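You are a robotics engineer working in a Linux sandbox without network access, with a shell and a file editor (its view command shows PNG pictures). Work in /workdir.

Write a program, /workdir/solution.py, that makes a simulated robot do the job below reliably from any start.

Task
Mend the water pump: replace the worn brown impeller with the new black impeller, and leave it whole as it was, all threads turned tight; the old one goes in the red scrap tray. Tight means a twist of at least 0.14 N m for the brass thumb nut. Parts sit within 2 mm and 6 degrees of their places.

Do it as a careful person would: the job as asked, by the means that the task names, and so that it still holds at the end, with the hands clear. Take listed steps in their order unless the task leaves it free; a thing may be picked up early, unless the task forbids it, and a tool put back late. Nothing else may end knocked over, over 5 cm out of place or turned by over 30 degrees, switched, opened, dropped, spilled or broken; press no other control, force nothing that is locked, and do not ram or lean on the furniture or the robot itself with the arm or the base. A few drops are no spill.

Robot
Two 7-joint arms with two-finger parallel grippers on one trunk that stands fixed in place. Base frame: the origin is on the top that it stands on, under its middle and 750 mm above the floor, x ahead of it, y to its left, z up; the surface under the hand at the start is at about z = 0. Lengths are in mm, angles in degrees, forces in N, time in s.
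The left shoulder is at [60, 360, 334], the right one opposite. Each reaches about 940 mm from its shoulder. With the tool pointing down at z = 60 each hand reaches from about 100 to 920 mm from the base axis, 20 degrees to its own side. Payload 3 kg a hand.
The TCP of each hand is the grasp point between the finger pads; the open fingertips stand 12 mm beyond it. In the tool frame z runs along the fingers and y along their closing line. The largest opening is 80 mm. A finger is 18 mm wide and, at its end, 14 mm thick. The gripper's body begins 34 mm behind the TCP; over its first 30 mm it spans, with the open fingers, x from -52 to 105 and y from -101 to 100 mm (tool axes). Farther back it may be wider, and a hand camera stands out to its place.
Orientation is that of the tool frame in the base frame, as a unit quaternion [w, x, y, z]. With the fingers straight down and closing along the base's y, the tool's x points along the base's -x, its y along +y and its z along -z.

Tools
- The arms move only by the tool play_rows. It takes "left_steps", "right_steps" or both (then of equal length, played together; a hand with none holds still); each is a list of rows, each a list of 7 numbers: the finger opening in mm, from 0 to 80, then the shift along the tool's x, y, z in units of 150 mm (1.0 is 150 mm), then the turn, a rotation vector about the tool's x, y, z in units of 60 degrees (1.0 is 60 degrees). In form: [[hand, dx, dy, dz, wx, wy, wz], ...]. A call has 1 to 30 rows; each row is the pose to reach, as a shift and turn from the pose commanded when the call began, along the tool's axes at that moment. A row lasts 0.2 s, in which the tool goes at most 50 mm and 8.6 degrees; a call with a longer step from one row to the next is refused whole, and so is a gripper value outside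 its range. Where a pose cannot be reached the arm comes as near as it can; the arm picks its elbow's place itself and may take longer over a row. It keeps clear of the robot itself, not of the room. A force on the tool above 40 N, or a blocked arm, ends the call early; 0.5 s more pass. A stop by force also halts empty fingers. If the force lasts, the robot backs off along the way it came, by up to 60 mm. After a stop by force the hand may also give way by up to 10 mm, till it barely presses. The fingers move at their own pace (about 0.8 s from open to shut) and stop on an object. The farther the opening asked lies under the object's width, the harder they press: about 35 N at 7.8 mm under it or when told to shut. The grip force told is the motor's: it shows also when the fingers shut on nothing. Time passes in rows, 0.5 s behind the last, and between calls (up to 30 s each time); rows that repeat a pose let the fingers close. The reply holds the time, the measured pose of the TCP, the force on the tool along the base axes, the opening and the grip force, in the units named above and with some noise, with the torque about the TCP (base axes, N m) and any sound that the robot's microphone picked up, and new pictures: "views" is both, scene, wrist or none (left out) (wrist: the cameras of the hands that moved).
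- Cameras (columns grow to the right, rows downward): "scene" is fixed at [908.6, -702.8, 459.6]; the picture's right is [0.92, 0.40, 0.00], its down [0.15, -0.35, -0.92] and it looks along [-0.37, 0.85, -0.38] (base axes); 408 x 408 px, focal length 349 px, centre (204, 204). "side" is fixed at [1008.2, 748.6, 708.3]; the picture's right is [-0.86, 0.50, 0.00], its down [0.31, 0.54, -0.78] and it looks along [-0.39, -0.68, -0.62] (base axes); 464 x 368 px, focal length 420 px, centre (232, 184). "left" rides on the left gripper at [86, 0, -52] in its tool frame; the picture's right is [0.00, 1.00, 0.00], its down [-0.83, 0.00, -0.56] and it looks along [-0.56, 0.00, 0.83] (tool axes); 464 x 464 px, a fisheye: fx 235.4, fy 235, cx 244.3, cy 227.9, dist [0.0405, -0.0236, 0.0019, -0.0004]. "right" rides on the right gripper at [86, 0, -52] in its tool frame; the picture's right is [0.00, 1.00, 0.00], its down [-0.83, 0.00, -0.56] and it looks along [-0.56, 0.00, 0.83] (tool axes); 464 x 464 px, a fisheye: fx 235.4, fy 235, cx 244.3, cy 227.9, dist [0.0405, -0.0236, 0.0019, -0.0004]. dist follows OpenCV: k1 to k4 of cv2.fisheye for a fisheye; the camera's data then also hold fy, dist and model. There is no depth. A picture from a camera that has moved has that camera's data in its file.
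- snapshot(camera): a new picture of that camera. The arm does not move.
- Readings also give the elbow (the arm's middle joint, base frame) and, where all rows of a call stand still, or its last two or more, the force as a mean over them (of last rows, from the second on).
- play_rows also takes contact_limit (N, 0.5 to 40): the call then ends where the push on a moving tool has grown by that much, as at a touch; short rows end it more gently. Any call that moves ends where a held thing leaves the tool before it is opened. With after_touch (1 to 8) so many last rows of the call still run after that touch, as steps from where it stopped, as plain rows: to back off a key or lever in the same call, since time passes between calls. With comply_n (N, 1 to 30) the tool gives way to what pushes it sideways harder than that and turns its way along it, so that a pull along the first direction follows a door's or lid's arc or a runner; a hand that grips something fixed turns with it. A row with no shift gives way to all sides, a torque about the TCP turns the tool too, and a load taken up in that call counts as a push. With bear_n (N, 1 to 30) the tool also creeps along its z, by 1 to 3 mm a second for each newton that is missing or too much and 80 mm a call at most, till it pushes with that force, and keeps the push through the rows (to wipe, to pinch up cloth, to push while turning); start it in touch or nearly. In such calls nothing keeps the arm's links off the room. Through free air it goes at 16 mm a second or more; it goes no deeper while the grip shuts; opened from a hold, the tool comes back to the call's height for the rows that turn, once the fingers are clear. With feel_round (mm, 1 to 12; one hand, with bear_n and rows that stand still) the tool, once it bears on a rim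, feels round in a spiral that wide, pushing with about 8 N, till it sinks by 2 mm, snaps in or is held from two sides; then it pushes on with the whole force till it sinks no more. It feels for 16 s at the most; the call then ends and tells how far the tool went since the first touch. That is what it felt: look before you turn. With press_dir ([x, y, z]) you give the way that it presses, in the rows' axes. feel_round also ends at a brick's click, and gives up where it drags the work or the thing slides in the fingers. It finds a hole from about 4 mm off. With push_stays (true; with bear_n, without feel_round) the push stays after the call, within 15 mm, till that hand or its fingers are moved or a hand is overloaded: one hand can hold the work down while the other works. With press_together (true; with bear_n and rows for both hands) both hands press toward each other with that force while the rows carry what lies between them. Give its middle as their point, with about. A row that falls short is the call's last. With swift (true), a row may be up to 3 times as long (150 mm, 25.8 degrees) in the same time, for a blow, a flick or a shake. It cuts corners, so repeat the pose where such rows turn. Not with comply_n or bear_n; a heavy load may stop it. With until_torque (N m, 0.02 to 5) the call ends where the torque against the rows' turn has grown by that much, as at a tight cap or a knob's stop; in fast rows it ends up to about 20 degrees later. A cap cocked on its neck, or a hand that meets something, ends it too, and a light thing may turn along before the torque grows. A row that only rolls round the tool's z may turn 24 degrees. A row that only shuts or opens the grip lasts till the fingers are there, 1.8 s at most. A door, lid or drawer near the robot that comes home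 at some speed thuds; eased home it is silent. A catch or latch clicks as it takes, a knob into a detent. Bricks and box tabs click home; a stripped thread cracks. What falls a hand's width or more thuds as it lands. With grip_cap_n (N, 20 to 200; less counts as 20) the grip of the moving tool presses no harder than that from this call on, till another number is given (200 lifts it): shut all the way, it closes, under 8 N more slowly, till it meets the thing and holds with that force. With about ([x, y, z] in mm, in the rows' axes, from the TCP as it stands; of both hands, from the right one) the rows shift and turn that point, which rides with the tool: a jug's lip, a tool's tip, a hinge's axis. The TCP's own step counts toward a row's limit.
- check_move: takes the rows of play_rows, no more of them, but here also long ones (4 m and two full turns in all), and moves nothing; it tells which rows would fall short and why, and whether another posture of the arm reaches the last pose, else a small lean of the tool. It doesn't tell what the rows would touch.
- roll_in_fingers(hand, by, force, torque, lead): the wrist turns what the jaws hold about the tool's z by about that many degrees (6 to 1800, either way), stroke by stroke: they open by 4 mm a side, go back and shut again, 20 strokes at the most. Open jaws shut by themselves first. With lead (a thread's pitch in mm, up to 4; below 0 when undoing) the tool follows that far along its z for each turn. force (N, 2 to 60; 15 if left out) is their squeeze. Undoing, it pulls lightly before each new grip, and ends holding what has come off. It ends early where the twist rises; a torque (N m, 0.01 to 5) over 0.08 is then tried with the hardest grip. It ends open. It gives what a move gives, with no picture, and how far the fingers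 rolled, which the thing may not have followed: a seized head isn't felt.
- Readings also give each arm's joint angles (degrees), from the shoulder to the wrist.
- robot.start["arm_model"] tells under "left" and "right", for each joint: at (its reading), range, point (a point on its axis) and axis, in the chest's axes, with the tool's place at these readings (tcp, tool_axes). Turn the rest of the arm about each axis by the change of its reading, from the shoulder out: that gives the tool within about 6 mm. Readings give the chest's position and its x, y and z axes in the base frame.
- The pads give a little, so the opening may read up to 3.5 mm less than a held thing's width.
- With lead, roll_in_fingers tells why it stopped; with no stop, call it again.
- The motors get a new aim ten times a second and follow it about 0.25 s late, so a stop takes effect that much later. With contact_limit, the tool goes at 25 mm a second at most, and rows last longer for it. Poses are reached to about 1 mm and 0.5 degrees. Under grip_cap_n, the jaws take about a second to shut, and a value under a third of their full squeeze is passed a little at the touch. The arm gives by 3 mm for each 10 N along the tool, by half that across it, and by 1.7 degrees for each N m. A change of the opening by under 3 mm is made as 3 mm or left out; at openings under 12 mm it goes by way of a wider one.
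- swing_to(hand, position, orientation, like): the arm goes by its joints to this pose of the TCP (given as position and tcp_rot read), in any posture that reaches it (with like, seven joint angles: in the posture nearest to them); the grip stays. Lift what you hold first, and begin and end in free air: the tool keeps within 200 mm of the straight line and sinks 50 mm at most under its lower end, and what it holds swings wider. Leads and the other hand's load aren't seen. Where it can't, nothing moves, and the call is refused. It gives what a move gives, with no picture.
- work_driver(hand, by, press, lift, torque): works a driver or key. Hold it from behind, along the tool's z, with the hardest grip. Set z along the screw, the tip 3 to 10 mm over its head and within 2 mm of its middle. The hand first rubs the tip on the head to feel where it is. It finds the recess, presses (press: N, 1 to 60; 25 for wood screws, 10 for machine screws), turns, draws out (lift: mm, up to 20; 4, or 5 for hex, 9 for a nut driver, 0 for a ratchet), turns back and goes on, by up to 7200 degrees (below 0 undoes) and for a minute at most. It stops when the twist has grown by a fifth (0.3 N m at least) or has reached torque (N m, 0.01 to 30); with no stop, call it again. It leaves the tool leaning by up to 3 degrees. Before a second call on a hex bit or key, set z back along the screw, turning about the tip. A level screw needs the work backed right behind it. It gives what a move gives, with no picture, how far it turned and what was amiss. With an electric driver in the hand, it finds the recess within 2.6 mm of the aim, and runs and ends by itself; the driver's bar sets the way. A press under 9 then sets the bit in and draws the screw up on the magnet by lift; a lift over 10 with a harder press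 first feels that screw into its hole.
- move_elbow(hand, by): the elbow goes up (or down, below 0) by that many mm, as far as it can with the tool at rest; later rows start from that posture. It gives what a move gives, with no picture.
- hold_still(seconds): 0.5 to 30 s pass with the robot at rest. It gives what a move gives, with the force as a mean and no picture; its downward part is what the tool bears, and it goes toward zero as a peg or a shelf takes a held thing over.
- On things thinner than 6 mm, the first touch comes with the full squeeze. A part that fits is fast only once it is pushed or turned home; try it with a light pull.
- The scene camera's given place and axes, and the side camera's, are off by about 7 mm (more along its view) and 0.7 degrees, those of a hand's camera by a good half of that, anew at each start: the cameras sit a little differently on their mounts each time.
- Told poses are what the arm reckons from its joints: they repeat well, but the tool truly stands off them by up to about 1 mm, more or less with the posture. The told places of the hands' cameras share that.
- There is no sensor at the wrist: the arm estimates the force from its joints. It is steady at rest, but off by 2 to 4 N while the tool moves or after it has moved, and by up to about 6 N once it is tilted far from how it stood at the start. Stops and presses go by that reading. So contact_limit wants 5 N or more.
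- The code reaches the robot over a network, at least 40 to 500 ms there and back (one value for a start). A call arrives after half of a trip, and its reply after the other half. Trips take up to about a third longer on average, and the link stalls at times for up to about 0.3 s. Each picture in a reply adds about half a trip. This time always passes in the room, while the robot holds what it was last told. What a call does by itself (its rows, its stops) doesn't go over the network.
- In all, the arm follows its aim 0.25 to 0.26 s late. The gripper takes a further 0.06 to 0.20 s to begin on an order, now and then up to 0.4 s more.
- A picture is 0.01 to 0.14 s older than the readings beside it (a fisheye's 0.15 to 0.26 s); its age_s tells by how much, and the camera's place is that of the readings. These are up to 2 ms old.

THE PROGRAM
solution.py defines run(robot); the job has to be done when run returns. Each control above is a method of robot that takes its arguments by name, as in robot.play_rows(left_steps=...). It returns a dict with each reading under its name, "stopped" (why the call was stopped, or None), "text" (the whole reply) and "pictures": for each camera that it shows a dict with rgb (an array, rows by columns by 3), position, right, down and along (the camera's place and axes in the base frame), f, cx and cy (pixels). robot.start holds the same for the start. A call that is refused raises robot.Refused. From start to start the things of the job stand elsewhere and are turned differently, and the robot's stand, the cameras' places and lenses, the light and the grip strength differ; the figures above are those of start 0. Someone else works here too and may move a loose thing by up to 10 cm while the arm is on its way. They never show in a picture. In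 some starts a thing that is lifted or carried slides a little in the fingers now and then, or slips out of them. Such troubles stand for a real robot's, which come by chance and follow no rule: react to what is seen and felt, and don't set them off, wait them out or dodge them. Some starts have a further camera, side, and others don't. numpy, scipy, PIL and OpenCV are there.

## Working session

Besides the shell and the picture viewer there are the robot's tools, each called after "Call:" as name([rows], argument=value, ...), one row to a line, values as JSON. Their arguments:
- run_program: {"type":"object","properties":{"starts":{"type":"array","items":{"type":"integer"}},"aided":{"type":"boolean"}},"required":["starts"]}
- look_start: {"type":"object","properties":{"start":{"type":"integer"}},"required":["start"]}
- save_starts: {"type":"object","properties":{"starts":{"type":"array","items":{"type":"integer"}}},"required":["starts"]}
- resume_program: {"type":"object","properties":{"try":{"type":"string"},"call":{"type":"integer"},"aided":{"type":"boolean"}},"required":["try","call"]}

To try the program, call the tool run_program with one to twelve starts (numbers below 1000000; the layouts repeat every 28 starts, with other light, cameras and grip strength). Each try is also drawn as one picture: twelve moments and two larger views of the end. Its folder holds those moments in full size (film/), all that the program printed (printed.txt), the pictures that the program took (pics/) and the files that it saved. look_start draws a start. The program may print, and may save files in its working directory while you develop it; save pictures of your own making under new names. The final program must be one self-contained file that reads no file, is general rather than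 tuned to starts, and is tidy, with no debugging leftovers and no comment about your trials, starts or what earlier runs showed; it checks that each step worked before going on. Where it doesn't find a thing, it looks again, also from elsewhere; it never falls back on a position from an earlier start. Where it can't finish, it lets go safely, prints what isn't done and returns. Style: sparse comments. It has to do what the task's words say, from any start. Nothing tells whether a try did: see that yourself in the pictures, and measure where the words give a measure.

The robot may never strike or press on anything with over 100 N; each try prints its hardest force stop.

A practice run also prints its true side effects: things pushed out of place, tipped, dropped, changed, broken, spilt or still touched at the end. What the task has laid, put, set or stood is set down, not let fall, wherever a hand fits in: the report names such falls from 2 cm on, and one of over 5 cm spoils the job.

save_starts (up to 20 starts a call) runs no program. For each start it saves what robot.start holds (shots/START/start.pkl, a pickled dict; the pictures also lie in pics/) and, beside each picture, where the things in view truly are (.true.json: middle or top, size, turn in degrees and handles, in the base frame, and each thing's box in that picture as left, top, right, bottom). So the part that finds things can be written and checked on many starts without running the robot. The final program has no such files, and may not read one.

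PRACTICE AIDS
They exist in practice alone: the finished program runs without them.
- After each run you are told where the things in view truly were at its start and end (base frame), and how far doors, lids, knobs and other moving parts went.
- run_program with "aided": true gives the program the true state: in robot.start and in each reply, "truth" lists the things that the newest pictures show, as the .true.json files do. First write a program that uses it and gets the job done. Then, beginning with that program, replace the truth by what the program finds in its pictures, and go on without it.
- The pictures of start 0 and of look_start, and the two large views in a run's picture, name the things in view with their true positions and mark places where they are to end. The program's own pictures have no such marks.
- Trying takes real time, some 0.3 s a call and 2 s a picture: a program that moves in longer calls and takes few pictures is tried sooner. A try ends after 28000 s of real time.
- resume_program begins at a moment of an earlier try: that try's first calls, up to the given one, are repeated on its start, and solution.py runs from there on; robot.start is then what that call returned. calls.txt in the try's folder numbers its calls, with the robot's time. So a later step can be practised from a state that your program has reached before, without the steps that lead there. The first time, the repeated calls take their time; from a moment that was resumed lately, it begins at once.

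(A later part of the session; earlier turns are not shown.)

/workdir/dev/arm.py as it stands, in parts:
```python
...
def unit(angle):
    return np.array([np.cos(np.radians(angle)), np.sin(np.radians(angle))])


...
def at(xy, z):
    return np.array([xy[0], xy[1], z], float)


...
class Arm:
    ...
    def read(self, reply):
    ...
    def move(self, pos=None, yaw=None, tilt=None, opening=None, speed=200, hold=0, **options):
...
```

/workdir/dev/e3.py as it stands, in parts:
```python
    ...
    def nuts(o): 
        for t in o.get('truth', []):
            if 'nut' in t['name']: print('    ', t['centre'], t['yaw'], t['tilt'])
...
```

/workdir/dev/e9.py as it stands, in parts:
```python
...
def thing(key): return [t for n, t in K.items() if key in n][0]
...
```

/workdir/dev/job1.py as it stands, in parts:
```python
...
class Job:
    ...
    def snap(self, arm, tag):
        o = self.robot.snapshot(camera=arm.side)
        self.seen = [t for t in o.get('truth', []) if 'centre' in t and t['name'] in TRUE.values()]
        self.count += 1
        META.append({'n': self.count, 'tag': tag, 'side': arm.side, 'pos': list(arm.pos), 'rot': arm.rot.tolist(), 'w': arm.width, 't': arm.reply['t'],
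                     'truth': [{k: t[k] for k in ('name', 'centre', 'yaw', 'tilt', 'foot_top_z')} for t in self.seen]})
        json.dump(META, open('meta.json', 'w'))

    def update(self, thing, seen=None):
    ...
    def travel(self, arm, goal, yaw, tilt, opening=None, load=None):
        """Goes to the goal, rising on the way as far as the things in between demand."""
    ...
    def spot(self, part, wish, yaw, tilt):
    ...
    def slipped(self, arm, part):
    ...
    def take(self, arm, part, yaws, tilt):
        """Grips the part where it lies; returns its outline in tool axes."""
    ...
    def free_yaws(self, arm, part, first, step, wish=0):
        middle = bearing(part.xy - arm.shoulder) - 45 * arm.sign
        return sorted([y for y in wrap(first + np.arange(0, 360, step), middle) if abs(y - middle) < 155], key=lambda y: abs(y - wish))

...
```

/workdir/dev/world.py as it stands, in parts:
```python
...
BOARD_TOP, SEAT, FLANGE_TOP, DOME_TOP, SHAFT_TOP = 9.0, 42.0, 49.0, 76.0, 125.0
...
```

```bash
cd /workdir; cat dev/world.py; cat dev/job1.py
```

```text
# ---------------------------------------------------------------- things and free room

TILT = 45.0
BOARD_TOP, SEAT, FLANGE_TOP, DOME_TOP, SHAFT_TOP = 9.0, 42.0, 49.0, 76.0, 125.0
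STUDS = [(-50, 40), (-50, -40), (50, -40), (50, 40)]

# radius and height, the TCP's height over the underside, the opening to approach with, the seat on the pump
Kind = namedtuple('Kind', 'radius height hold opening seat')
KINDS = {'nut': Kind(11, 20, 20, 34, FLANGE_TOP), 'ring': Kind(16, 10, 16.5, 46, DOME_TOP),
         'housing': Kind(30, 34, 31, 78, SEAT), 'cup': Kind(27, 25, 17, 70, SEAT),
         'worn impeller': Kind(24, 22, 17, 64, SEAT), 'new impeller': Kind(24, 22, 17, 64, SEAT)}


class Thing:
    def __init__(self, name, xy=(0, 0), z=0.0, yaw=0.0):
        self.name, self.xy, self.z, self.yaw = name, np.array(xy, float), z, yaw
        self.kind = KINDS.get(name)

    def local(self, u, v):
        return self.xy + u * unit(self.yaw) + v * unit(self.yaw + 90)

    def solids(self):
        """Upright blocks (u, v, half length, half width, rounding, top) that bound the thing."""
        if self.name == 'pump':
            return [(0, 0, 100, 75, 0, 20), (0, 0, 76, 58, 0, SEAT), (0, 0, 0, 0, 7, SHAFT_TOP)] + \
                   [(u, v, 0, 0, 3, 64) for u, v in STUDS]
        if self.name == 'housing':
            return [(0, 0, 61, 51, 0, 7), (0, 0, 0, 0, 30, 34), (46, 0, 0, 0, 8, 34)]
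        if self.name in ('pump board', 'part board'):
            return [(0, 0, 130, 120, 0, BOARD_TOP)] if self.name == 'pump board' else \
                   [(0, 0, 60, 60, 0, BOARD_TOP), (0, 0, 0, 0, 7, 21)]
        if self.name == 'tray':
            return [(s * 73, 0, 2, 60, 0, 30) for s in (-1, 1)] + [(0, s * 58, 75, 2, 0, 30) for s in (-1, 1)]
        return [(0, 0, 0, 0, self.kind.radius, self.kind.height)]

    def height(self, xy, margin):
        d = xy - self.xy
        u, v, top = d @ unit(self.yaw), d @ unit(self.yaw + 90), np.zeros(xy.shape[:-1])
        for cu, cv, hu, hv, radius, z in self.solids():
            away = np.hypot(np.maximum(abs(u - cu) - hu, 0), np.maximum(abs(v - cv) - hv, 0))
            top = np.where(away <= radius + margin, np.maximum(top, self.z + z), top)
        return top


def skyline(things, xy, margin):
    """Height of whatever stands within margin of these places; the leaflet leans before the trunk."""
    top = np.where(abs(xy[..., 1]) < 310, np.clip((305 + margin - xy[..., 0]) * 1.4, 0, 270), 0.0)
    for thing in things:
        top = np.maximum(top, thing.height(xy, margin))
    return top


def hand_points(opening):
    """Points on the fingers, the palm, the wrist and the camera, in tool axes."""
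    half = opening / 2
    fingers = [(x, s * (half + out), z) for s in (-1, 1) for x in (-9, 0, 9) for out, z in
               ((0, 12), (7, 12), (14, 12), (0, 2), (14, 2), (0, -7), (16, -7), (22, -16), (28, -25))]
    palm = [(x, y, z) for y in range(-100, 101, 8) for x, z in
            ((22, -34), (8, -34), (-6, -34), (-20, -34), (-20, -50), (-20, -66), (-20, -82))]
    box = [(x, y, z) for y in (-16, -5, 5, 16) for x, z in
           ((-30, -42), (-41, -42), (-52, -42), (-52, -57), (-52, -72), (-52, -87))]
    camera = [(x, y, z) for y in (-20, -7, 7, 20) for x, z in ((75, -47), (87, -47), (99, -47), (110, -47), (110, -86))]
    wrist = [(*(55 * unit(a)), z) for a in range(0, 360, 30) for z in (-100, -130, -160)]
    return np.array(fingers + palm + box + camera + wrist, float)


def lowest_height(things, xy, yaw, tilt, opening, margin, load=None):
    """The lowest TCP height at which the hand, and a load given in tool axes, touch nothing."""
    points = hand_points(opening) if load is None else np.vstack([hand_points(opening), load])
    points = points @ attitude(yaw, tilt).T
    return np.max(skyline(things, np.asarray(xy)[..., None, :] + points[:, :2], margin) - points[:, 2], axis=-1)


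class Lost(Exception):
    pass


TRUE = {'pump': 'water pump base', 'nut': 'brass thumb nut', 'ring': 'blue slinger ring', 'housing': 'cream pump housing', 'cup': 'steel liner cup',
        'worn impeller': 'worn brown impeller', 'new impeller': 'black impeller', 'tray': 'red scrap tray', 'pump board': 'pump board', 'part board': 'new part board'}
SPOTS = {'ring': (60, -45), 'housing': (-50, -15), 'cup': (45, 38), 'worn impeller': (-40, 88), 'new impeller': (-40, 88)}


class Job:
    def __init__(self, robot):
        self.robot = robot
        self.right, self.left = Arm(robot, 'right'), Arm(robot, 'left')
        self.things = []
        self.count = 0

    def snap(self, arm, tag):
        o = self.robot.snapshot(camera=arm.side)
        self.seen = [t for t in o.get('truth', []) if 'centre' in t and t['name'] in TRUE.values()]
        self.count += 1
        META.append({'n': self.count, 'tag': tag, 'side': arm.side, 'pos': list(arm.pos), 'rot': arm.rot.tolist(), 'w': arm.width, 't': arm.reply['t'],
                     'truth': [{k: t[k] for k in ('name', 'centre', 'yaw', 'tilt', 'foot_top_z')} for t in self.seen]})
        json.dump(META, open('meta.json', 'w'))

    def update(self, thing, seen=None):
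        c = [t for t in (seen or self.seen) if t['name'] == TRUE[thing.name]]
        if thing.name == 'nut':
            c = [t for t in c if all(np.hypot(*(n.xy - t['centre'][:2])) > 8 for n in self.nuts if n is not thing and n in self.things)]
        if not c:
            print('   not seen', thing.name); return False
        t = min(c, key=lambda t: np.hypot(*(thing.xy - t['centre'][:2])))
        moved = np.hypot(*(thing.xy - t['centre'][:2]))
        if moved > 3 and thing.xy[0]: print('   MOVED', thing.name, thing.xy, t['centre'], t['yaw'], t['tilt'])
        thing.xy, thing.z, thing.yaw, thing.tip = np.array(t['centre'][:2]), t['foot_top_z'][0], t['yaw'], t['tilt']
        if 'impeller' in thing.name: thing.yaw += 38
        if thing.tip > 3: thing.z = t['centre'][2] - thing.kind.height / 2
        return True

    def others(self, part):
        return [t for t in self.things if t is not part]

    def travel(self, arm, goal, yaw, tilt, opening=None, load=None):
        """Goes to the goal, rising on the way as far as the things in between demand."""
        opening = arm.opening if opening is None else opening
        start, end = np.r_[arm.aim_pos, arm.yaw, arm.tilt], np.r_[goal, yaw, tilt]
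        way = end - start
        count = int(max(1, np.ceil(np.hypot(*way[:2]) / 38), np.ceil(abs(way[2]) / 30), np.ceil(np.hypot(*way[3:]) / 8)))
        path = np.linspace(start, end, 2 * count + 1)
        need = np.array([lowest_height(self.things, p[:2], p[3], p[4], max(opening, arm.opening), 14, load) + 12 for p in path])
        need = maximum_filter1d(need, 5)
        index = np.arange(len(path))
        path[:, 2] = np.max(np.maximum(need, path[:, 2]) - 14 * abs(index[:, None] - index), axis=1)
        if path[0, 2] > start[2] + 1 and not arm.move(path[0, :3], speed=150):
            return False
        return arm.follow([(p[:3], p[3], p[4], opening) for p in path[2::2]])

    def load(self, arm, part):
        edge = [part.local(u + su * (hu + r), v + sv * (hv + r)) for u, v, hu, hv, r, _ in part.solids()
                for su in (-1, -.5, 0, .5, 1) for sv in (-1, -.5, 0, .5, 1)]
        return (np.array([at(p, part.z) for p in edge]) - arm.aim_pos) @ arm.aim_rot

    def park(self, arm):
        arm.move(at(arm.aim_pos, max(arm.aim_pos[2], 220)))
        arm.move([480, 560 * arm.sign, 340], 0, 0, 80)

    def ease(self, arm, z, limit=12):
        """Down to z, slowly, and no farther than a touch."""
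        return arm.move(at(arm.aim_pos, z), speed=25, contact_limit=limit)

    def holding(self, arm, part):
        return abs(arm.width - (2 * part.kind.radius - 1)) < (2.5 if 'impeller' not in part.name else 14)

    def spot(self, part, wish, yaw, tilt):
        grid = np.array([(u, v) for u in range(-110, 111, 5) for v in range(-100, 101, 5)], float)
        rim = np.array([(u + su * (hu + r), v + sv * (hv + r)) for u, v, hu, hv, r, _ in part.solids() for su in (-1, 0, 1) for sv in (-1, 0, 1)])
        for shift in grid[np.argsort(np.hypot(*(grid - wish).T))]:
            xy = self.board.xy + shift
            if np.all(self.board.height(xy + rim, 0) > 0) and skyline(self.others(part), xy + rim, 10).max() <= BOARD_TOP and \
                    lowest_height(self.others(part), xy - (2 * unit(yaw + 180) if tilt else 0), yaw, tilt, part.kind.opening, 3) < BOARD_TOP + part.kind.hold - 1:
                if np.hypot(*(shift - wish)) > 0: print('   spot', part.name, wish, shift)
                return xy
        raise Lost('no room for the ' + part.name)

    def lift(self, arm, part, z):
        ok = arm.move(at(arm.aim_pos, arm.aim_pos[2] + z - part.z), speed=60) and self.holding(arm, part)
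        if not ok:
            self.slipped(arm, part)
        return ok

    def slipped(self, arm, part):
        arm.show('   SLIP ' + part.name)
        arm.grip(80 if part.name != 'nut' else 34)
        self.snap(arm, 'slip0 ' + part.name)
        arm.move(at(arm.aim_pos, 170)); self.snap(arm, 'slip1 ' + part.name)
        self.things.append(part)
        self.update(part)
        print('   lies at', part.xy, part.z, part.yaw, part.tip, 'pump', self.pump.xy)
        if part.tip > 30:
            for yaw in (-40, 80, 200):
                arm.move(at(part.xy + 50 * unit(yaw), 150), yaw, 20); self.snap(arm, 'toppled ' + part.name)
            raise Lost('toppled')

    def set_down(self, arm, part, load, xy, yaw, floor=BOARD_TOP):
        """Carries the held part to xy and sets it down there."""
        rise = -np.min((load @ arm.aim_rot.T)[:, 2])
        turn = yaw - arm.yaw
        goal = xy + (2 * unit(yaw) if arm.tilt > 10 else 0)
        part.xy = xy
        if not (self.travel(arm, at(goal, floor + rise + 40), yaw, round(arm.tilt / 45) * 45, load=load) and arm.move(at(goal, floor + rise + 14), speed=100) and self.holding(arm, part)):
            self.slipped(arm, part); return False
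        self.ease(arm, floor + rise - 1)
        arm.show('  put ' + part.name)
        part.z, part.yaw = floor, part.yaw + turn
        self.things.append(part)
        arm.grip(part.kind.opening)
        arm.move(at(goal, arm.aim_pos[2] + 55), speed=150)
        self.snap(arm, 'put ' + part.name); self.update(part)
        return True

    def take(self, arm, part, yaws, tilt):
        """Grips the part where it lies; returns its outline in tool axes."""
        for attempt in range(4):
            before = part.xy
            hold = part.z + part.kind.hold
            off = lambda yaw: part.xy + (2 * unit(yaw) if tilt else 0)
            cost = lambda yaw: max(0, lowest_height(self.others(part), off(yaw), yaw, tilt, part.kind.opening, 1) - hold + 0.5)
            for yaw in sorted(yaws(), key=cost):
                if arm.reaches([(*off(yaw), hold + 100, yaw, tilt), (*off(yaw), hold, yaw, tilt)]): break
            else:
                raise Lost('out of reach')
            if cost(yaw) > .1: print('   tight', part.name, cost(yaw))
            self.travel(arm, at(off(yaw), hold + 45), yaw, tilt, part.kind.opening)
            self.snap(arm, 'take ' + part.name); self.update(part); self.update(self.pump)
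            if np.hypot(*(part.xy - before)) > 8: continue
            arm.move(at(off(yaw), hold + 25), speed=100)
            if self.ease(arm, hold):
                arm.grip(0); arm.show('  took ' + part.name)
                if self.holding(arm, part):
                    self.things.remove(part)
                    return self.load(arm, part)
            arm.grip(part.kind.opening); arm.move(at(arm.aim_pos, hold + 45))
        raise Lost('could not take ' + part.name)

    def on_shaft(self, part):
        return np.hypot(*(part.xy - self.pump.xy)) < 5

    def pump_yaws(self, extra=0):
        middle = bearing(self.pump.xy - self.right.shoulder)
        yaws = [self.pump.yaw + extra + 180 * k for k in range(-3, 4)]
        return sorted([y for y in yaws if -150 <= y - middle <= 225], key=lambda y: abs(y - middle - 10))

    def free_yaws(self, arm, part, first, step, wish=0):
        middle = bearing(part.xy - arm.shoulder) - 45 * arm.sign
        return sorted([y for y in wrap(first + np.arange(0, 360, step), middle) if abs(y - middle) < 155], key=lambda y: abs(y - wish))

    def remove(self, part):
        arm = self.right
        for attempt in range(4):
            if not self.on_shaft(part): return
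            skew = wrap(part.yaw - self.pump.yaw - 90, 0, 60) if 'impeller' in part.name else 0
            load = self.take(arm, part, lambda: self.pump_yaws(skew), TILT)
            part.grip_yaw = arm.yaw - self.pump.yaw
            if self.lift(arm, part, SHAFT_TOP + 8):
                self.snap(arm, 'held ' + part.name)
                self.set_down(arm, part, load, self.spot(part, SPOTS[part.name], 0, TILT), 0)

    def fit(self, part, grip_yaw):
        arm = self.right
        for attempt in range(4):
            if self.on_shaft(part): return
            if 'impeller' in part.name: yaws = lambda: self.free_yaws(arm, part, part.yaw + 90, 60)
            elif part.name == 'housing': yaws = lambda: self.free_yaws(arm, part, part.yaw + round(grip_yaw / 180) * 180, 360)
            else: yaws = lambda: self.free_yaws(arm, part, 0, 20)
            load = self.take(arm, part, yaws, TILT)
            if not self.lift(arm, part, part.z + 20): continue
            yaw = self.pump.yaw + grip_yaw
            top = SHAFT_TOP + 8 + part.kind.hold
            if not (self.travel(arm, at(self.pump.xy + 2 * unit(yaw), top), yaw, TILT, load=load) and arm.move(at(arm.aim_pos, top), speed=100, hold=1) and self.holding(arm, part)):
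                part.xy = arm.pos[:2]; self.slipped(arm, part); continue
            self.snap(arm, 'over ' + part.name); self.update(self.pump); part.xy = arm.pos[:2] - 2 * unit(yaw); self.update(part)
            print('  held off', part.xy - self.pump.xy, part.z - SHAFT_TOP - 8, wrap(part.yaw - self.pump.yaw), part.tip)
            arm.move(at(arm.aim_pos[:2] + self.pump.xy - part.xy, top), speed=40)
            self.ease(arm, top - 16, 10); self.snap(arm, 'entered ' + part.name)
            self.ease(arm, part.kind.seat + part.kind.hold - 2, 10)
            arm.show('  fitted %s short %.1f' % (part.name, arm.pos[2] - part.kind.seat - part.kind.hold))
            self.things.append(part)
            arm.grip(part.kind.opening); arm.move(at(arm.aim_pos, arm.aim_pos[2] + 45), speed=80)
            self.snap(arm, 'fitted ' + part.name); self.update(part); self.update(self.pump)
            print('  now', part.xy - self.pump.xy, part.z, wrap(part.yaw - self.pump.yaw), part.tip)

    def nut_yaw(self, xy):
        """The middle of a span of yaws that keeps the hand off the shaft and the outlet, and its side."""
        arm, outward = self.right, bearing(xy - self.pump.xy)
        corner = wrap(outward - self.pump.yaw)
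        middle = bearing(xy - arm.shoulder) + 45
        options = [(wrap(outward + far + side * 37, middle), side, far)
                   for far in (0, 180) for side in ([np.sign(corner)] if abs(corner) < 90 else [1, -1])]
        return min(options, key=lambda o: 10 * max(0, abs(o[0] - middle) - 130) + o[2] / 2 + abs(o[0] - 45) / 10)[:2]

    def spin(self, xy, sense):
        """Spins a loose nut by stroking it with both open fingers; sense 1 undoes."""
        arm = self.right
        loop = [(-10, -2.8 * sense), (10, -2.8 * sense), (10, 2.8 * sense), (-10, 2.8 * sense)]
        return arm.play([(at(xy, 72) + arm.aim_rot @ [x, y, 0], arm.yaw, 0, 24) for x, y in [(-10, 0)] + (loop * 7)[:-1] + [(-10, 2.8 * sense), (-10, 0)]]) and arm.move(at(xy, 72))

    def stroke(self, xy, z, yaw, end_z, end_yaw):
        """Grips a nut at one height and yaw, and turns it to another."""
        arm = self.right
        back = [(at(xy, z), y, 0, 27) for y in np.linspace(arm.yaw, yaw, 6)[1:]]
        turn = [(at(xy, h), y, 0, 0) for h, y in np.linspace((z, yaw), (end_z, end_yaw), 6)]
        return arm.play(back + back[-1:] + turn + turn[-1:] * 3)

    def undo(self, nut, wish):
        arm = self.right
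        for attempt in range(4):
            if np.hypot(*(nut.xy - self.pump.local(*nut.stud))) > 5: return
            yaw, side = self.nut_yaw(nut.xy)
            self.travel(arm, at(nut.xy, 125), yaw - 17, 0, 32)
            self.snap(arm, 'take nut'); self.update(self.pump); self.update(nut)
            xy = nut.xy
            arm.move(at(xy, 90), speed=100); self.ease(arm, 72)
            free = False
            for round_ in range(6):
                for stroke in range(2 if round_ == 0 and attempt == 0 else 0):
                    self.stroke(xy, 72, yaw - 17, 72, yaw + 17); arm.grip(27)
                if round_ or attempt == 0:
                    arm.move(at(xy, 72), yaw - 5 * side, opening=27)
                    for _ in range(4 if round_ == 0 else 1):
                        self.spin(xy, 1)
                        if nut is self.nuts[0] or round_: self.snap(arm, 'spun'); self.update(nut); print('  spun', nut.xy - xy, nut.z, round(wrap(nut.yaw - self.pump.yaw)))
                self.stroke(xy, 75.5, yaw - 17, 79.5, yaw + 17)
                free = arm.pos[2] > 78
                print('  pull', arm.reply['t'], round_, arm.pos - arm.aim_pos, arm.force)
                if free: break
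                xy = arm.pos[:2]
                arm.move(at(arm.aim_pos, 75.5)); arm.grip(27)
                self.snap(arm, 'pulled'); self.update(nut); print('  pulled', nut.xy - xy, nut.z, round(wrap(nut.yaw - self.pump.yaw)))
            if not free: raise Lost('nut stuck')
            self.things.remove(nut); nut.z = 59.5
            load = self.load(arm, nut)
            if self.lift(arm, nut, 90):
                self.snap(arm, 'held nut')
                self.set_down(arm, nut, load, self.spot(nut, wish, 0, 0), 0)

    def screw(self, nut):
        arm = self.right
        for attempt in range(4):
            xy = self.pump.local(*nut.stud)
            yaw, side = self.nut_yaw(xy)
            if np.hypot(*(nut.xy - xy)) > 4:
                load = self.take(arm, nut, lambda: self.free_yaws(arm, nut, 0, 20), 0)
                if not self.lift(arm, nut, nut.z + 20): continue
                if not (self.travel(arm, at(xy, 112), yaw - 5 * side, 0, load=load) and arm.move(at(xy, 112), speed=100, hold=1) and self.holding(arm, nut)):
                    nut.xy = arm.pos[:2]; self.slipped(arm, nut); continue
                self.snap(arm, 'over nut'); self.update(self.pump); nut.xy = arm.pos[:2]; self.update(nut)
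                xy = self.pump.local(*nut.stud)
                print('  held off', nut.xy - arm.pos[:2], nut.z - 92, nut.tip)
                arm.move(at(xy, 90), speed=80)
                self.ease(arm, 74, 10); arm.show('  on stud')
                self.things.append(nut); nut.xy = xy
            arm.grip(27); arm.move(at(xy, 72), speed=40)
            for round_ in range(6):
                arm.move(at(xy, 72), yaw - 5 * side, opening=27)
                for _ in range(4 if round_ == 0 else 1): self.spin(xy, -1)
                twist = []
                for stroke in range(3 if nut.stud[0] < 0 else 5):
                    self.stroke(xy, 72, yaw + 17, 72, yaw - 17); xy = arm.pos[:2]; twist.append(arm.torque[2]); gf = arm.reply['right_gripper_force']; arm.grip(27)
                    self.snap(arm, 'tight nut'); self.update(nut); twist += [nut.z, round(wrap(nut.yaw - self.pump.yaw))]
                print('  twist', arm.reply['t'], round_, twist, gf)
                if twist[-3] > 0.2: break
            arm.move(at(xy, 125), opening=32, speed=100)
            self.snap(arm, 'fitted nut'); self.update(self.pump)
            return

    def scrap(self, part):
        arm = self.left
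        self.park(self.right)
        for attempt in range(4):
            if np.hypot(*(part.xy - self.tray.xy)) < 60: break
            load = self.take(arm, part, lambda: self.free_yaws(arm, part, part.yaw + 90, 60, -60), 0)
            if self.lift(arm, part, part.z + 20):
                if not self.travel(arm, at(self.tray.xy, 130), 0, 0, load=load):
                    part.xy = arm.pos[:2]; self.slipped(arm, part); continue
                self.snap(arm, 'over tray'); self.update(self.tray)
                self.set_down(arm, part, load, self.tray.xy, 0, 4)
        self.park(arm)

    def lay_out(self, part):
        arm = self.right
        for attempt in range(4):
            if self.board.height(part.xy, -30) > 0 or np.all(abs(part.xy - self.board.xy) < 100): return
            load = self.take(arm, part, lambda: self.free_yaws(arm, part, part.yaw + 90, 60), 0)
            if self.lift(arm, part, part.z + 25):
                self.snap(arm, 'held ' + part.name)
                self.set_down(arm, part, load, self.spot(part, SPOTS[part.name], 0, TILT), 0)

    def work(self):
        arm = self.right
        start = [t for t in self.robot.start['truth'] if 'centre' in t]
        self.pump, self.board, self.tray = Thing('pump'), Thing('pump board'), Thing('tray')
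        ring, housing, cup, worn, new, small = (Thing(n) for n in ('ring', 'housing', 'cup', 'worn impeller', 'new impeller', 'part board'))
        for t in (self.pump, self.board, self.tray, ring, housing, new, small): self.update(t, start)
        self.board.yaw -= 90
        self.nuts = [Thing('nut', self.pump.local(*s), 49) for s in STUDS]
        for n, s in zip(self.nuts, STUDS): n.stud = s
        self.things = [self.pump, self.board, self.tray, ring, housing, new, small] + self.nuts
        self.left.move([540, 380, 300], 0, 15); self.snap(self.left, 'survey')
        self.park(self.left)
        for y in (-320, 20):
            arm.move([540, y, 300], 0, 15); self.snap(arm, 'survey')
        for yaw, tilt, ahead, z in ((-40, 30, 10, 200), (80, 10, 50, 160), (190, 10, 50, 160)):
            arm.move(at(self.pump.xy + ahead * unit(yaw), z), yaw, tilt); self.snap(arm, 'calibrate')
        for nut, x in zip(self.nuts, (90, 40, -10, -60)): self.undo(nut, (x, -95))
        self.remove(ring); self.remove(housing)
        for part in (cup, worn):
            part.xy, part.z, part.yaw = self.pump.xy, SEAT, self.pump.yaw + 38
            self.things.append(part); self.remove(part)
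        self.scrap(worn)
        self.lay_out(new)
        self.fit(new, worn.grip_yaw)
        for part in (cup, housing, ring): self.fit(part, part.grip_yaw)
        for nut in self.nuts[::-1]: self.screw(nut)
        self.travel(arm, at(self.pump.xy, 200), 0, 30); self.snap(arm, 'final')
        self.park(arm)


META = []
def run(robot):
    import traceback
    try: Job(robot).work()
    except Exception:
        print(traceback.format_exc()); builtins.print(traceback.format_exc()[-60:])
```

```bash
cd /workdir; cat dev/fake.py; cat ds.py vis.py mos.py lg.sh; cat dev/e10.py; ls runs/013_start28 runs/013_start28/pics | head -30; du -sh runs; df -h /workdir | tail -1
```

```text
# kinematic stand-in for the robot, to catch coding errors without the simulator
import sys, pickle, copy, numpy as np, importlib.util, os
from scipy.spatial.transform import Rotation as Rot
sys.path.insert(0,'/workdir'); from kin import layout
class R:
    class Refused(Exception): pass
    def __init__(s,n):
        import glob,json
        s.start=pickle.load(open(f'/workdir/shots/{n}/start.pkl','rb')); d=layout(n); s.T=[t for k,t in d.items() if 'nut' not in k]
        b=d['water pump base']; c,sn=np.cos(np.radians(b['yaw'])),np.sin(np.radians(b['yaw']))
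        for u,v in [(-50,40),(-50,-40),(50,-40),(50,40)]: s.T.append(dict(name='brass thumb nut',centre=[b['centre'][0]+u*c-v*sn,b['centre'][1]+u*sn+v*c,59],yaw=0,tilt=0,foot_top_z=[49,69],size=[22,22,20]))
        for k,h,w in (('steel liner cup',25,54),('worn brown impeller',22,48)): s.T.append(dict(name=k,centre=[*b['centre'][:2],54],yaw=b['yaw'],tilt=0,foot_top_z=[42,42+h],size=[w,w,h]))
        s.start['truth']=s.T; s.o={k:copy.copy(v) for k,v in s.start.items()}; s.held=None; s.o['text']=''; s.o['stopped']=None
        s.P={h:np.array(s.o[h+'_position'],float) for h in('left','right')}; s.R={h:Rot.from_quat(np.roll(s.o[h+'_tcp_rot'],-1)) for h in('left','right')}
    def snapshot(s,camera): return {'truth':copy.deepcopy(s.T)}
    def check_move(s,**k): return {'text':'every row is in reach'}
    def play_rows(s,**k):
        h='left' if 'left_steps' in k else 'right'; rows=np.array(k[h+'_steps']); assert len(rows)<=30
        lp,lr=np.zeros(3),Rot.identity()
        for r in rows:
            p,q=r[1:4]*150,Rot.from_rotvec(r[4:]*60,degrees=True)
            assert np.linalg.norm(p-lp)<=50 and np.degrees((lr.inv()*q).magnitude())<=8.6,(p,lp,r); lp,lr=p,q
        d=s.R[h].apply(lp); s.P[h]=s.P[h]+d; old=s.R[h]; s.R[h]=old*lr; s.o['t']=round(s.o['t']+.2*len(rows)+.8,1); w=rows[-1][0]
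        if s.held is not None:
            t=s.held; t['centre']=list(np.array(t['centre'])+d); t['foot_top_z']=[z+d[2] for z in t['foot_top_z']]; t['yaw']+=(s.R[h]*old.inv()).as_euler('zyx',degrees=True)[0]
        if w>0: s.held=None
        elif s.held is None:
            c=[t for t in s.T if np.hypot(*(np.array(t['centre'])-s.P[h])[:2])<6 and 'base' not in t['name'] and 'board' not in t['name']]
            s.held=max(c,key=lambda t:t['foot_top_z'][1])
        if s.held is not None: w={122:60,43:48}.get(s.held['size'][0],s.held['size'][0])-1
        s.o[h+'_position']=list(s.P[h]); s.o[h+'_tcp_rot']=list(np.roll(s.R[h].as_quat(),1)); s.o[h+'_gripper_width']=w; s.o[h+'_ft_torque']=[0,0,.3]
        return dict(s.o)
if __name__=='__main__':
    r=R(int(sys.argv[1])); os.chdir('/workdir/tmp')
    sp=importlib.util.spec_from_file_location('s','/workdir/solution.py'); m=importlib.util.module_from_spec(sp); sp.loader.exec_module(m); m.run(r); print('t',r.o['t'])
import json,glob,numpy as np
from vis import *
def frames(run):
    m=json.load(open(f'{run}/meta.json'))
    fs=sorted(f for f in glob.glob(f'{run}/pics/*.png') if not f.split('/')[-1].startswith('000'))
    assert len(fs)>=len(m),(len(fs),len(m))
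    for a,f in zip(m,fs): a['file']=f
    return m
def true(a,key): return [t for t in a['truth'] if key in t['name']]
def top(c,P,z,r=40,res=.25,yaw=0,grid=0):
    u=np.array([np.cos(np.radians(yaw)),np.sin(np.radians(yaw)),0]); v=np.array([u[1],-u[0],0])
    return gam(ortho(c,[P[0],P[1],z],u,v,(-r,r),(-r,r),res,grid=grid),.7)
def sheet(f,ims,cols):
    h,w=ims[0].shape[:2]; ims=list(ims)+[np.zeros_like(ims[0])]*(-len(ims)%cols)
    save(f,np.vstack([np.hstack(ims[i:i+cols]) for i in range(0,len(ims),cols)]))
import numpy as np, cv2, json
def load(f):
    c=json.load(open(f[:-4]+'.json')); c={k:(np.array(v) if isinstance(v,list) else v) for k,v in c.items()}
    c['rgb']=cv2.imread(f)[:,:,::-1].copy(); return c
def project(c,P):
    d=np.asarray(P,float)-c['position']
    x,y,z=d@c['right'],d@c['down'],d@c['along']
    if 'dist' in c:
        r=np.hypot(x,y)+1e-9; t=np.arctan2(r,z); k=c['dist']; t2=t*t
        s=t*(1+t2*(k[0]+t2*(k[1]+t2*(k[2]+t2*k[3]))))/r
        return np.stack([c['cx']+c['f']*x*s,c['cy']+c['fy']*y*s],-1)
    return np.stack([c['cx']+c['f']*x/z,c['cy']+c['f']*y/z],-1)
def ortho(c,o,u,v,ur,vr,res,off=0.5,grid=10):
    U,V=np.meshgrid(np.arange(ur[0],ur[1],res),np.arange(vr[0],vr[1],res))
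    P=np.asarray(o,float)+U[...,None]*np.asarray(u,float)+V[...,None]*np.asarray(v,float)
    q=(project(c,P)-off).astype(np.float32)
    im=cv2.remap(c['rgb'],q[...,0],q[...,1],cv2.INTER_CUBIC)
    if grid:
        ov=im.copy()
        for a in range(int(np.ceil(ur[0]/grid))*grid,int(ur[1]),grid):
            x=int(round((a-ur[0])/res)); cv2.line(ov,(x,0),(x,im.shape[0]),(255,0,0) if a==0 else (0,255,0),1)
        for a in range(int(np.ceil(vr[0]/grid))*grid,int(vr[1]),grid):
            x=int(round((a-vr[0])/res)); cv2.line(ov,(0,x),(im.shape[1],x),(255,0,0) if a==0 else (0,255,0),1)
        im=cv2.addWeighted(im,.75,ov,.25,0)
        for a in range(int(np.ceil(ur[0]/grid/2))*grid*2,int(ur[1]),grid*2): cv2.putText(im,str(a),(int((a-ur[0])/res)-8,12),0,.4,(255,255,0),1)
        for a in range(int(np.ceil(vr[0]/grid/2))*grid*2,int(vr[1]),grid*2): cv2.putText(im,str(a),(2,int((a-vr[0])/res)+4),0,.4,(255,255,0),1)
    return im
def save(f,im): cv2.imwrite(f,np.ascontiguousarray(im[:,:,::-1]))
def gam(im,g=.6): return (255*(im/255.)**g).astype(np.uint8)
import sys,cv2,numpy as np,glob,os
# mos.py out cols scale files... [crop x0,y0,x1,y1 through env CROP]
out,cols,sc=sys.argv[1],int(sys.argv[2]),float(sys.argv[3]); fs=sys.argv[4:]
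ims=[]
for f in fs:
    im=cv2.imread(f)
    if os.environ.get('CROP'):
        x0,y0,x1,y1=map(int,os.environ['CROP'].split(',')); im=im[y0:y1,x0:x1]
    if os.environ.get('GAMMA'):
        im=(255*(im/255.)**float(os.environ['GAMMA'])).astype(np.uint8)
    im=cv2.resize(im,None,fx=sc,fy=sc,interpolation=cv2.INTER_CUBIC if sc>1 else cv2.INTER_AREA)
    cv2.putText(im,os.path.basename(f)[:-4],(5,18),0,0.55,(0,255,255),1)
    ims.append(im)
h=max(i.shape[0] for i in ims); w=max(i.shape[1] for i in ims)
rows=(len(ims)+cols-1)//cols
M=np.zeros((rows*h,cols*w,3),np.uint8)
for k,i in enumerate(ims): M[k//cols*h:k//cols*h+i.shape[0],k%cols*w:k%cols*w+i.shape[1]]=i
cv2.imwrite(out,M)
#!/bin/bash
sed 's/  */ /g; s/\[ /[/g; s/ \]/]/g; s/ \[\]$//' $1/log.txt | cut -c1-${2:-330}
def run(robot):
    a, l = Arm(robot, 'right'), Arm(robot, 'left')
    l.move([480, 560, 340])
    get = lambda o: [t for t in o['truth'] if t['name'] == 'black impeller'][0]
    t = get(robot.start); y0 = wrap(t['yaw'] - 90, -30, 60)
    a.move(at(t['centre'], 120), y0, opening=64, trim=True)
    for k in range(0, 190, 10):
        t = get(robot.snapshot(camera='right')); yaw = wrap(t['yaw'] + k + 90, 40, 180)
        a.move(at(t['centre'], 60), yaw, trim=True); a.move(at(t['centre'], t['foot_top_z'][0] + 19), speed=100, trim=True)
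        a.grip(0); w = a.width; a.move(hold=3); u = get(robot.snapshot(camera='right'))
        print(k, w, a.width, 'turned', u['yaw'] - t['yaw'], np.array(u['centre']) - t['centre'], u['size'], a.pos - a.aim_pos)
        a.grip(64); a.move(at(t['centre'], 60), trim=True)
runs/013_start28:
calls.txt
film
film.png
log.txt
meta.json
pics
printed.txt
solution.py

runs/013_start28/pics:
000_left.json
000_left.png
000_right.json
000_right.png
000_scene.json
000_scene.png
000_side.json
000_side.png
002_left.json
002_left.png
007_right.json
007_right.png
009_right.json
009_right.png
011_right.json
011_right.png
014_right.json
014_right.png
016_right.json
348M	runs
/dev/vda        252G  1.9G   80G   3% /
```

View /workdir/runs/014_start6/film.png

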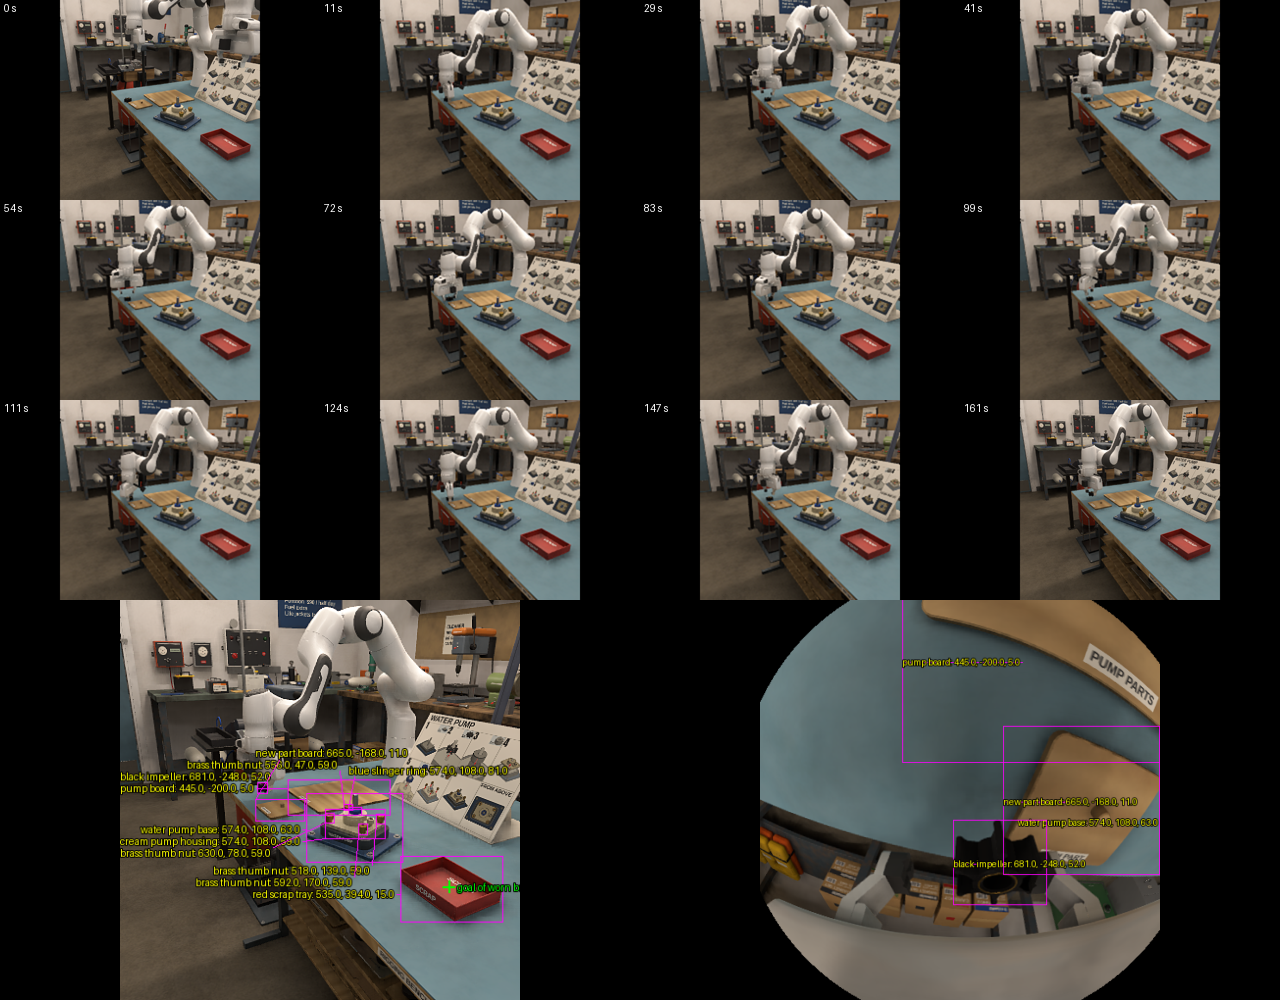

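```bash
cd /workdir; ./lg.sh runs/014_start6 200 | tail -24; ls runs/014_start6/pics | tail -4
```

```text
0 37.8 37.5 turned 0.0 [1. 1. 0.] [43.0, 48.0, 22.0] [0.7 0.3 0.03]
10 37.8 37.8 turned 10.0 [0. 0. -3.] [43.0, 48.0, 22.0] [-0.1 0.25 0.]
20 30.6 30.3 turned 1.0 [-1. 1. 0.] [43.0, 48.0, 22.0] [-0.02 0.93 0.31]
 ! 30.1 ['stopped in row 3 (right hand): the force on the tool passed its limit at 40 N (the readings are from after the'] [704.7 -266.4 21.1] [1.3 -3.3 1.5]
30 30.9 30.9 turned 0.0 [0. 0. 0.] [43.0, 48.0, 22.0] [1. -0.4 0.1]
40 30.6 30.6 turned -2.0 [0. 0. 0.] [43.0, 48.0, 22.0] [0.2 0.15 0.1]
50 38.4 38.7 turned 10.0 [-1. -8. 0.] [43.0, 48.0, 22.0] [0.1 0.15 -0.1]
60 37.5 37.5 turned 0.0 [0. 0. 0.] [43.0, 48.0, 22.0] [0.05 -0.25 -0.2]
70 37.8 37.8 turned 10.0 [0. 0. 1.] [43.0, 48.0, 22.0] [0.05 -0.1 0.4]
80 30.0 30.0 turned 2.0 [0. 0. 0.] [43.0, 48.0, 22.0] [-0.05 0. -0.2]
90 30.9 30.9 turned 0.0 [0. 0. 0.] [43.0, 48.0, 22.0] [0.1 -0.15 0.4]
100 30.6 30.6 turned -2.0 [0. 0. 0.] [43.0, 48.0, 22.0] [0. -0.2 0.35]
110 31.2 31.2 turned -10.0 [0. 0. 0.] [43.0, 48.0, 22.0] [0.1 -0.2 0.1]
120 37.8 37.8 turned 0.0 [0. 0. 0.] [43.0, 48.0, 22.0] [0. -0.15 -0.3]
130 27.9 27.6 turned 10.0 [1. -1. 0.] [43.0, 48.0, 22.0] [-0.1 -0.05 0.15]
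140 30.9 30.3 turned 2.0 [0. 0. 0.] [43.0, 48.0, 22.0] [0.1 0.05 -0.05]
150 31.2 30.9 turned 0.0 [0. 0. 0.] [43.0, 48.0, 22.0] [-0.2 -0.05 0.15]
160 30.3 30.3 turned -1.0 [0. 0. 0.] [43.0, 48.0, 22.0] [-0.1 -0.05 0.1]
170 33.3 33.3 turned -10.0 [0. 0. 0.] [43.0, 48.0, 22.0] [-0.15 0. 0.]
180 36.9 36.9 turned 0.0 [0. 0. 0.] [43.0, 48.0, 22.0] [0.15 -0.05 -0.15]
172_right.json
172_right.png
178_right.json
178_right.png
```

```bash
cd /workdir; fs=($(ls runs/014_start6/pics/*_right.png | grep -v 000_)); echo ${#fs[@]}; CROP=150,270,340,440 GAMMA=0.5 python3 mos.py tmp/a.png 3 2.2 ${fs[1]} ${fs[7]} ${fs[13]} ${fs[19]} ${fs[27]} ${fs[37]}
```

```text
38
```

View /workdir/tmp/a.png

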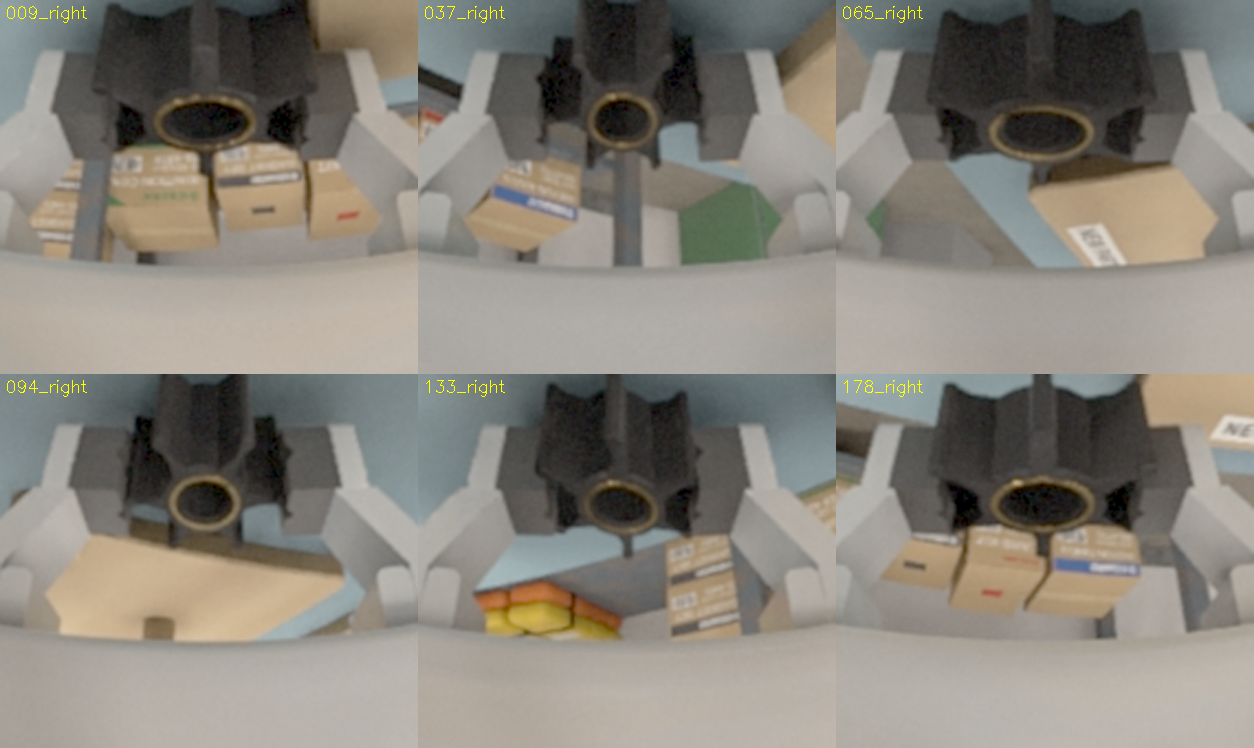

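```bash
cd /workdir; python3 - <<'E'
s=open('dev/job1.py').read()
s=s.replace("if 'impeller' in thing.name: thing.yaw += 38","if 'impeller' in thing.name: thing.yaw += 32")
s=s.replace("self.pump.yaw + 38","self.pump.yaw + 32")
s=s.replace("arm.move(path[0, :3], speed=150)","arm.move(path[0, :3], speed=150, trim=True)")
s=s.replace("for p in path[2::2]])","for p in path[2::2]], trim=True)")
s=s.replace("""        arm.move(at(arm.aim_pos, max(arm.aim_pos[2], 220)))
        arm.move([480, 560 * arm.sign, 340], 0, 0, 80)""","""        arm.move(at(arm.aim_pos, max(arm.aim_pos[2], 220)), trim=True)
        arm.move([480, 560 * arm.sign, 340], 0, 0, 80, trim=True)""")
s=s.replace("return abs(arm.width - (2 * part.kind.radius - 1)) < (2.5 if 'impeller' not in part.name else 14)","return abs(arm.width - (2 * part.kind.radius - 1)) < 2.5 if 'impeller' not in part.name else 24 < arm.width < 50")
s=s.replace("arm.move(at(goal, floor + rise + 14), speed=100)","arm.move(at(goal, floor + rise + 14), speed=100, trim=True)")
s=s.replace("arm.move(at(goal, arm.aim_pos[2] + 55), speed=150)","arm.move(at(goal, arm.aim_pos[2] + 55), speed=150, trim=True)")
s=s.replace("arm.move(at(off(yaw), hold + 25), speed=100)","arm.move(at(off(yaw), hold + 25), speed=100, trim=True)")
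s=s.replace("speed=100, hold=1)","speed=100, hold=1, trim=True)")
s=s.replace("arm.move(at(xy, 90), speed=100); self.ease","arm.move(at(xy, 90), speed=100, trim=True); self.ease")
s=s.replace("arm.move(at(xy, 90), speed=80)","arm.move(at(xy, 90), speed=80, trim=True)")
s=s.replace("arm.move([540, y, 300], 0, 15)","arm.move([540, y, 300], 0, 15, trim=True)")
s=s.replace("z), yaw, tilt); self.snap(arm, 'calibrate')","z), yaw, tilt, trim=True); self.snap(arm, 'calibrate')")
# a look at the spot from the side before each put
s=s.replace("""        part.xy = xy
        if not (self.travel(arm, at(goal, floor + rise + 40)""","""        part.xy = xy
        if floor == BOARD_TOP:
            ok = self.travel(arm, at(xy + [-40, 0] if arm.tilt < 10 else xy + [0, 110], 170), yaw, round(arm.tilt / 45) * 45, load=load)
            if not ok: part.xy = arm.pos[:2]; self.slipped(arm, part); return False
            self.snap(arm, 'spot ' + part.name)
            for t in self.things:
                if t.kind and np.all(abs(t.xy - self.board.xy) < 130): self.update(t)
            part.xy = xy = self.spot(part, xy - self.board.xy, yaw, round(arm.tilt / 45) * 45); goal = xy + (2 * unit(yaw) if arm.tilt > 10 else 0)
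        if not (self.travel(arm, at(goal, floor + rise + 40)""")
s=s.replace("""            load = self.take(arm, part, lambda: self.free_yaws(arm, part, part.yaw + 90, 60, -60), 0)
""","""            if attempt == 0:
                for yaw, tilt, ahead, z in ((40, 30, 10, 200), (-80, 10, 50, 160), (-190, 10, 50, 160)):
                    arm.move(at(self.pump.xy + ahead * unit(yaw), z), yaw, tilt, trim=True); self.snap(arm, 'calibrate')
            load = self.take(arm, part, lambda: self.free_yaws(arm, part, part.yaw + 90, 60, -60), 0)
""")
s=s.replace("if nut is self.nuts[0] or round_:","if round_:")
open('dev/job1.py','w').write(s)
E
cat dev/arm.py dev/world.py dev/job1.py > solution.py; for n in 0 5 19; do python3 dev/fake.py $n; grep -c . tmp/log.txt; tail -2 tmp/log.txt | cut -c1-200; done
```

```text
t 831.8
434
   ! 827.4 [''] [440. 137. 220.] [0. 0. 0.]
   ! 831.8 [''] [ 480. -560.  340.] [0. 0. 0.]
t 815.8
436
   ! 812.0 [''] [517.   7. 220.] [0. 0. 0.]
   ! 815.8 [''] [ 480. -560.  340.] [0. 0. 0.]
t 804.8
421
   ! 800.4 [''] [552. 125. 220.] [0. 0. 0.]
   ! 804.8 [''] [ 480. -560.  340.] [0. 0. 0.]
```

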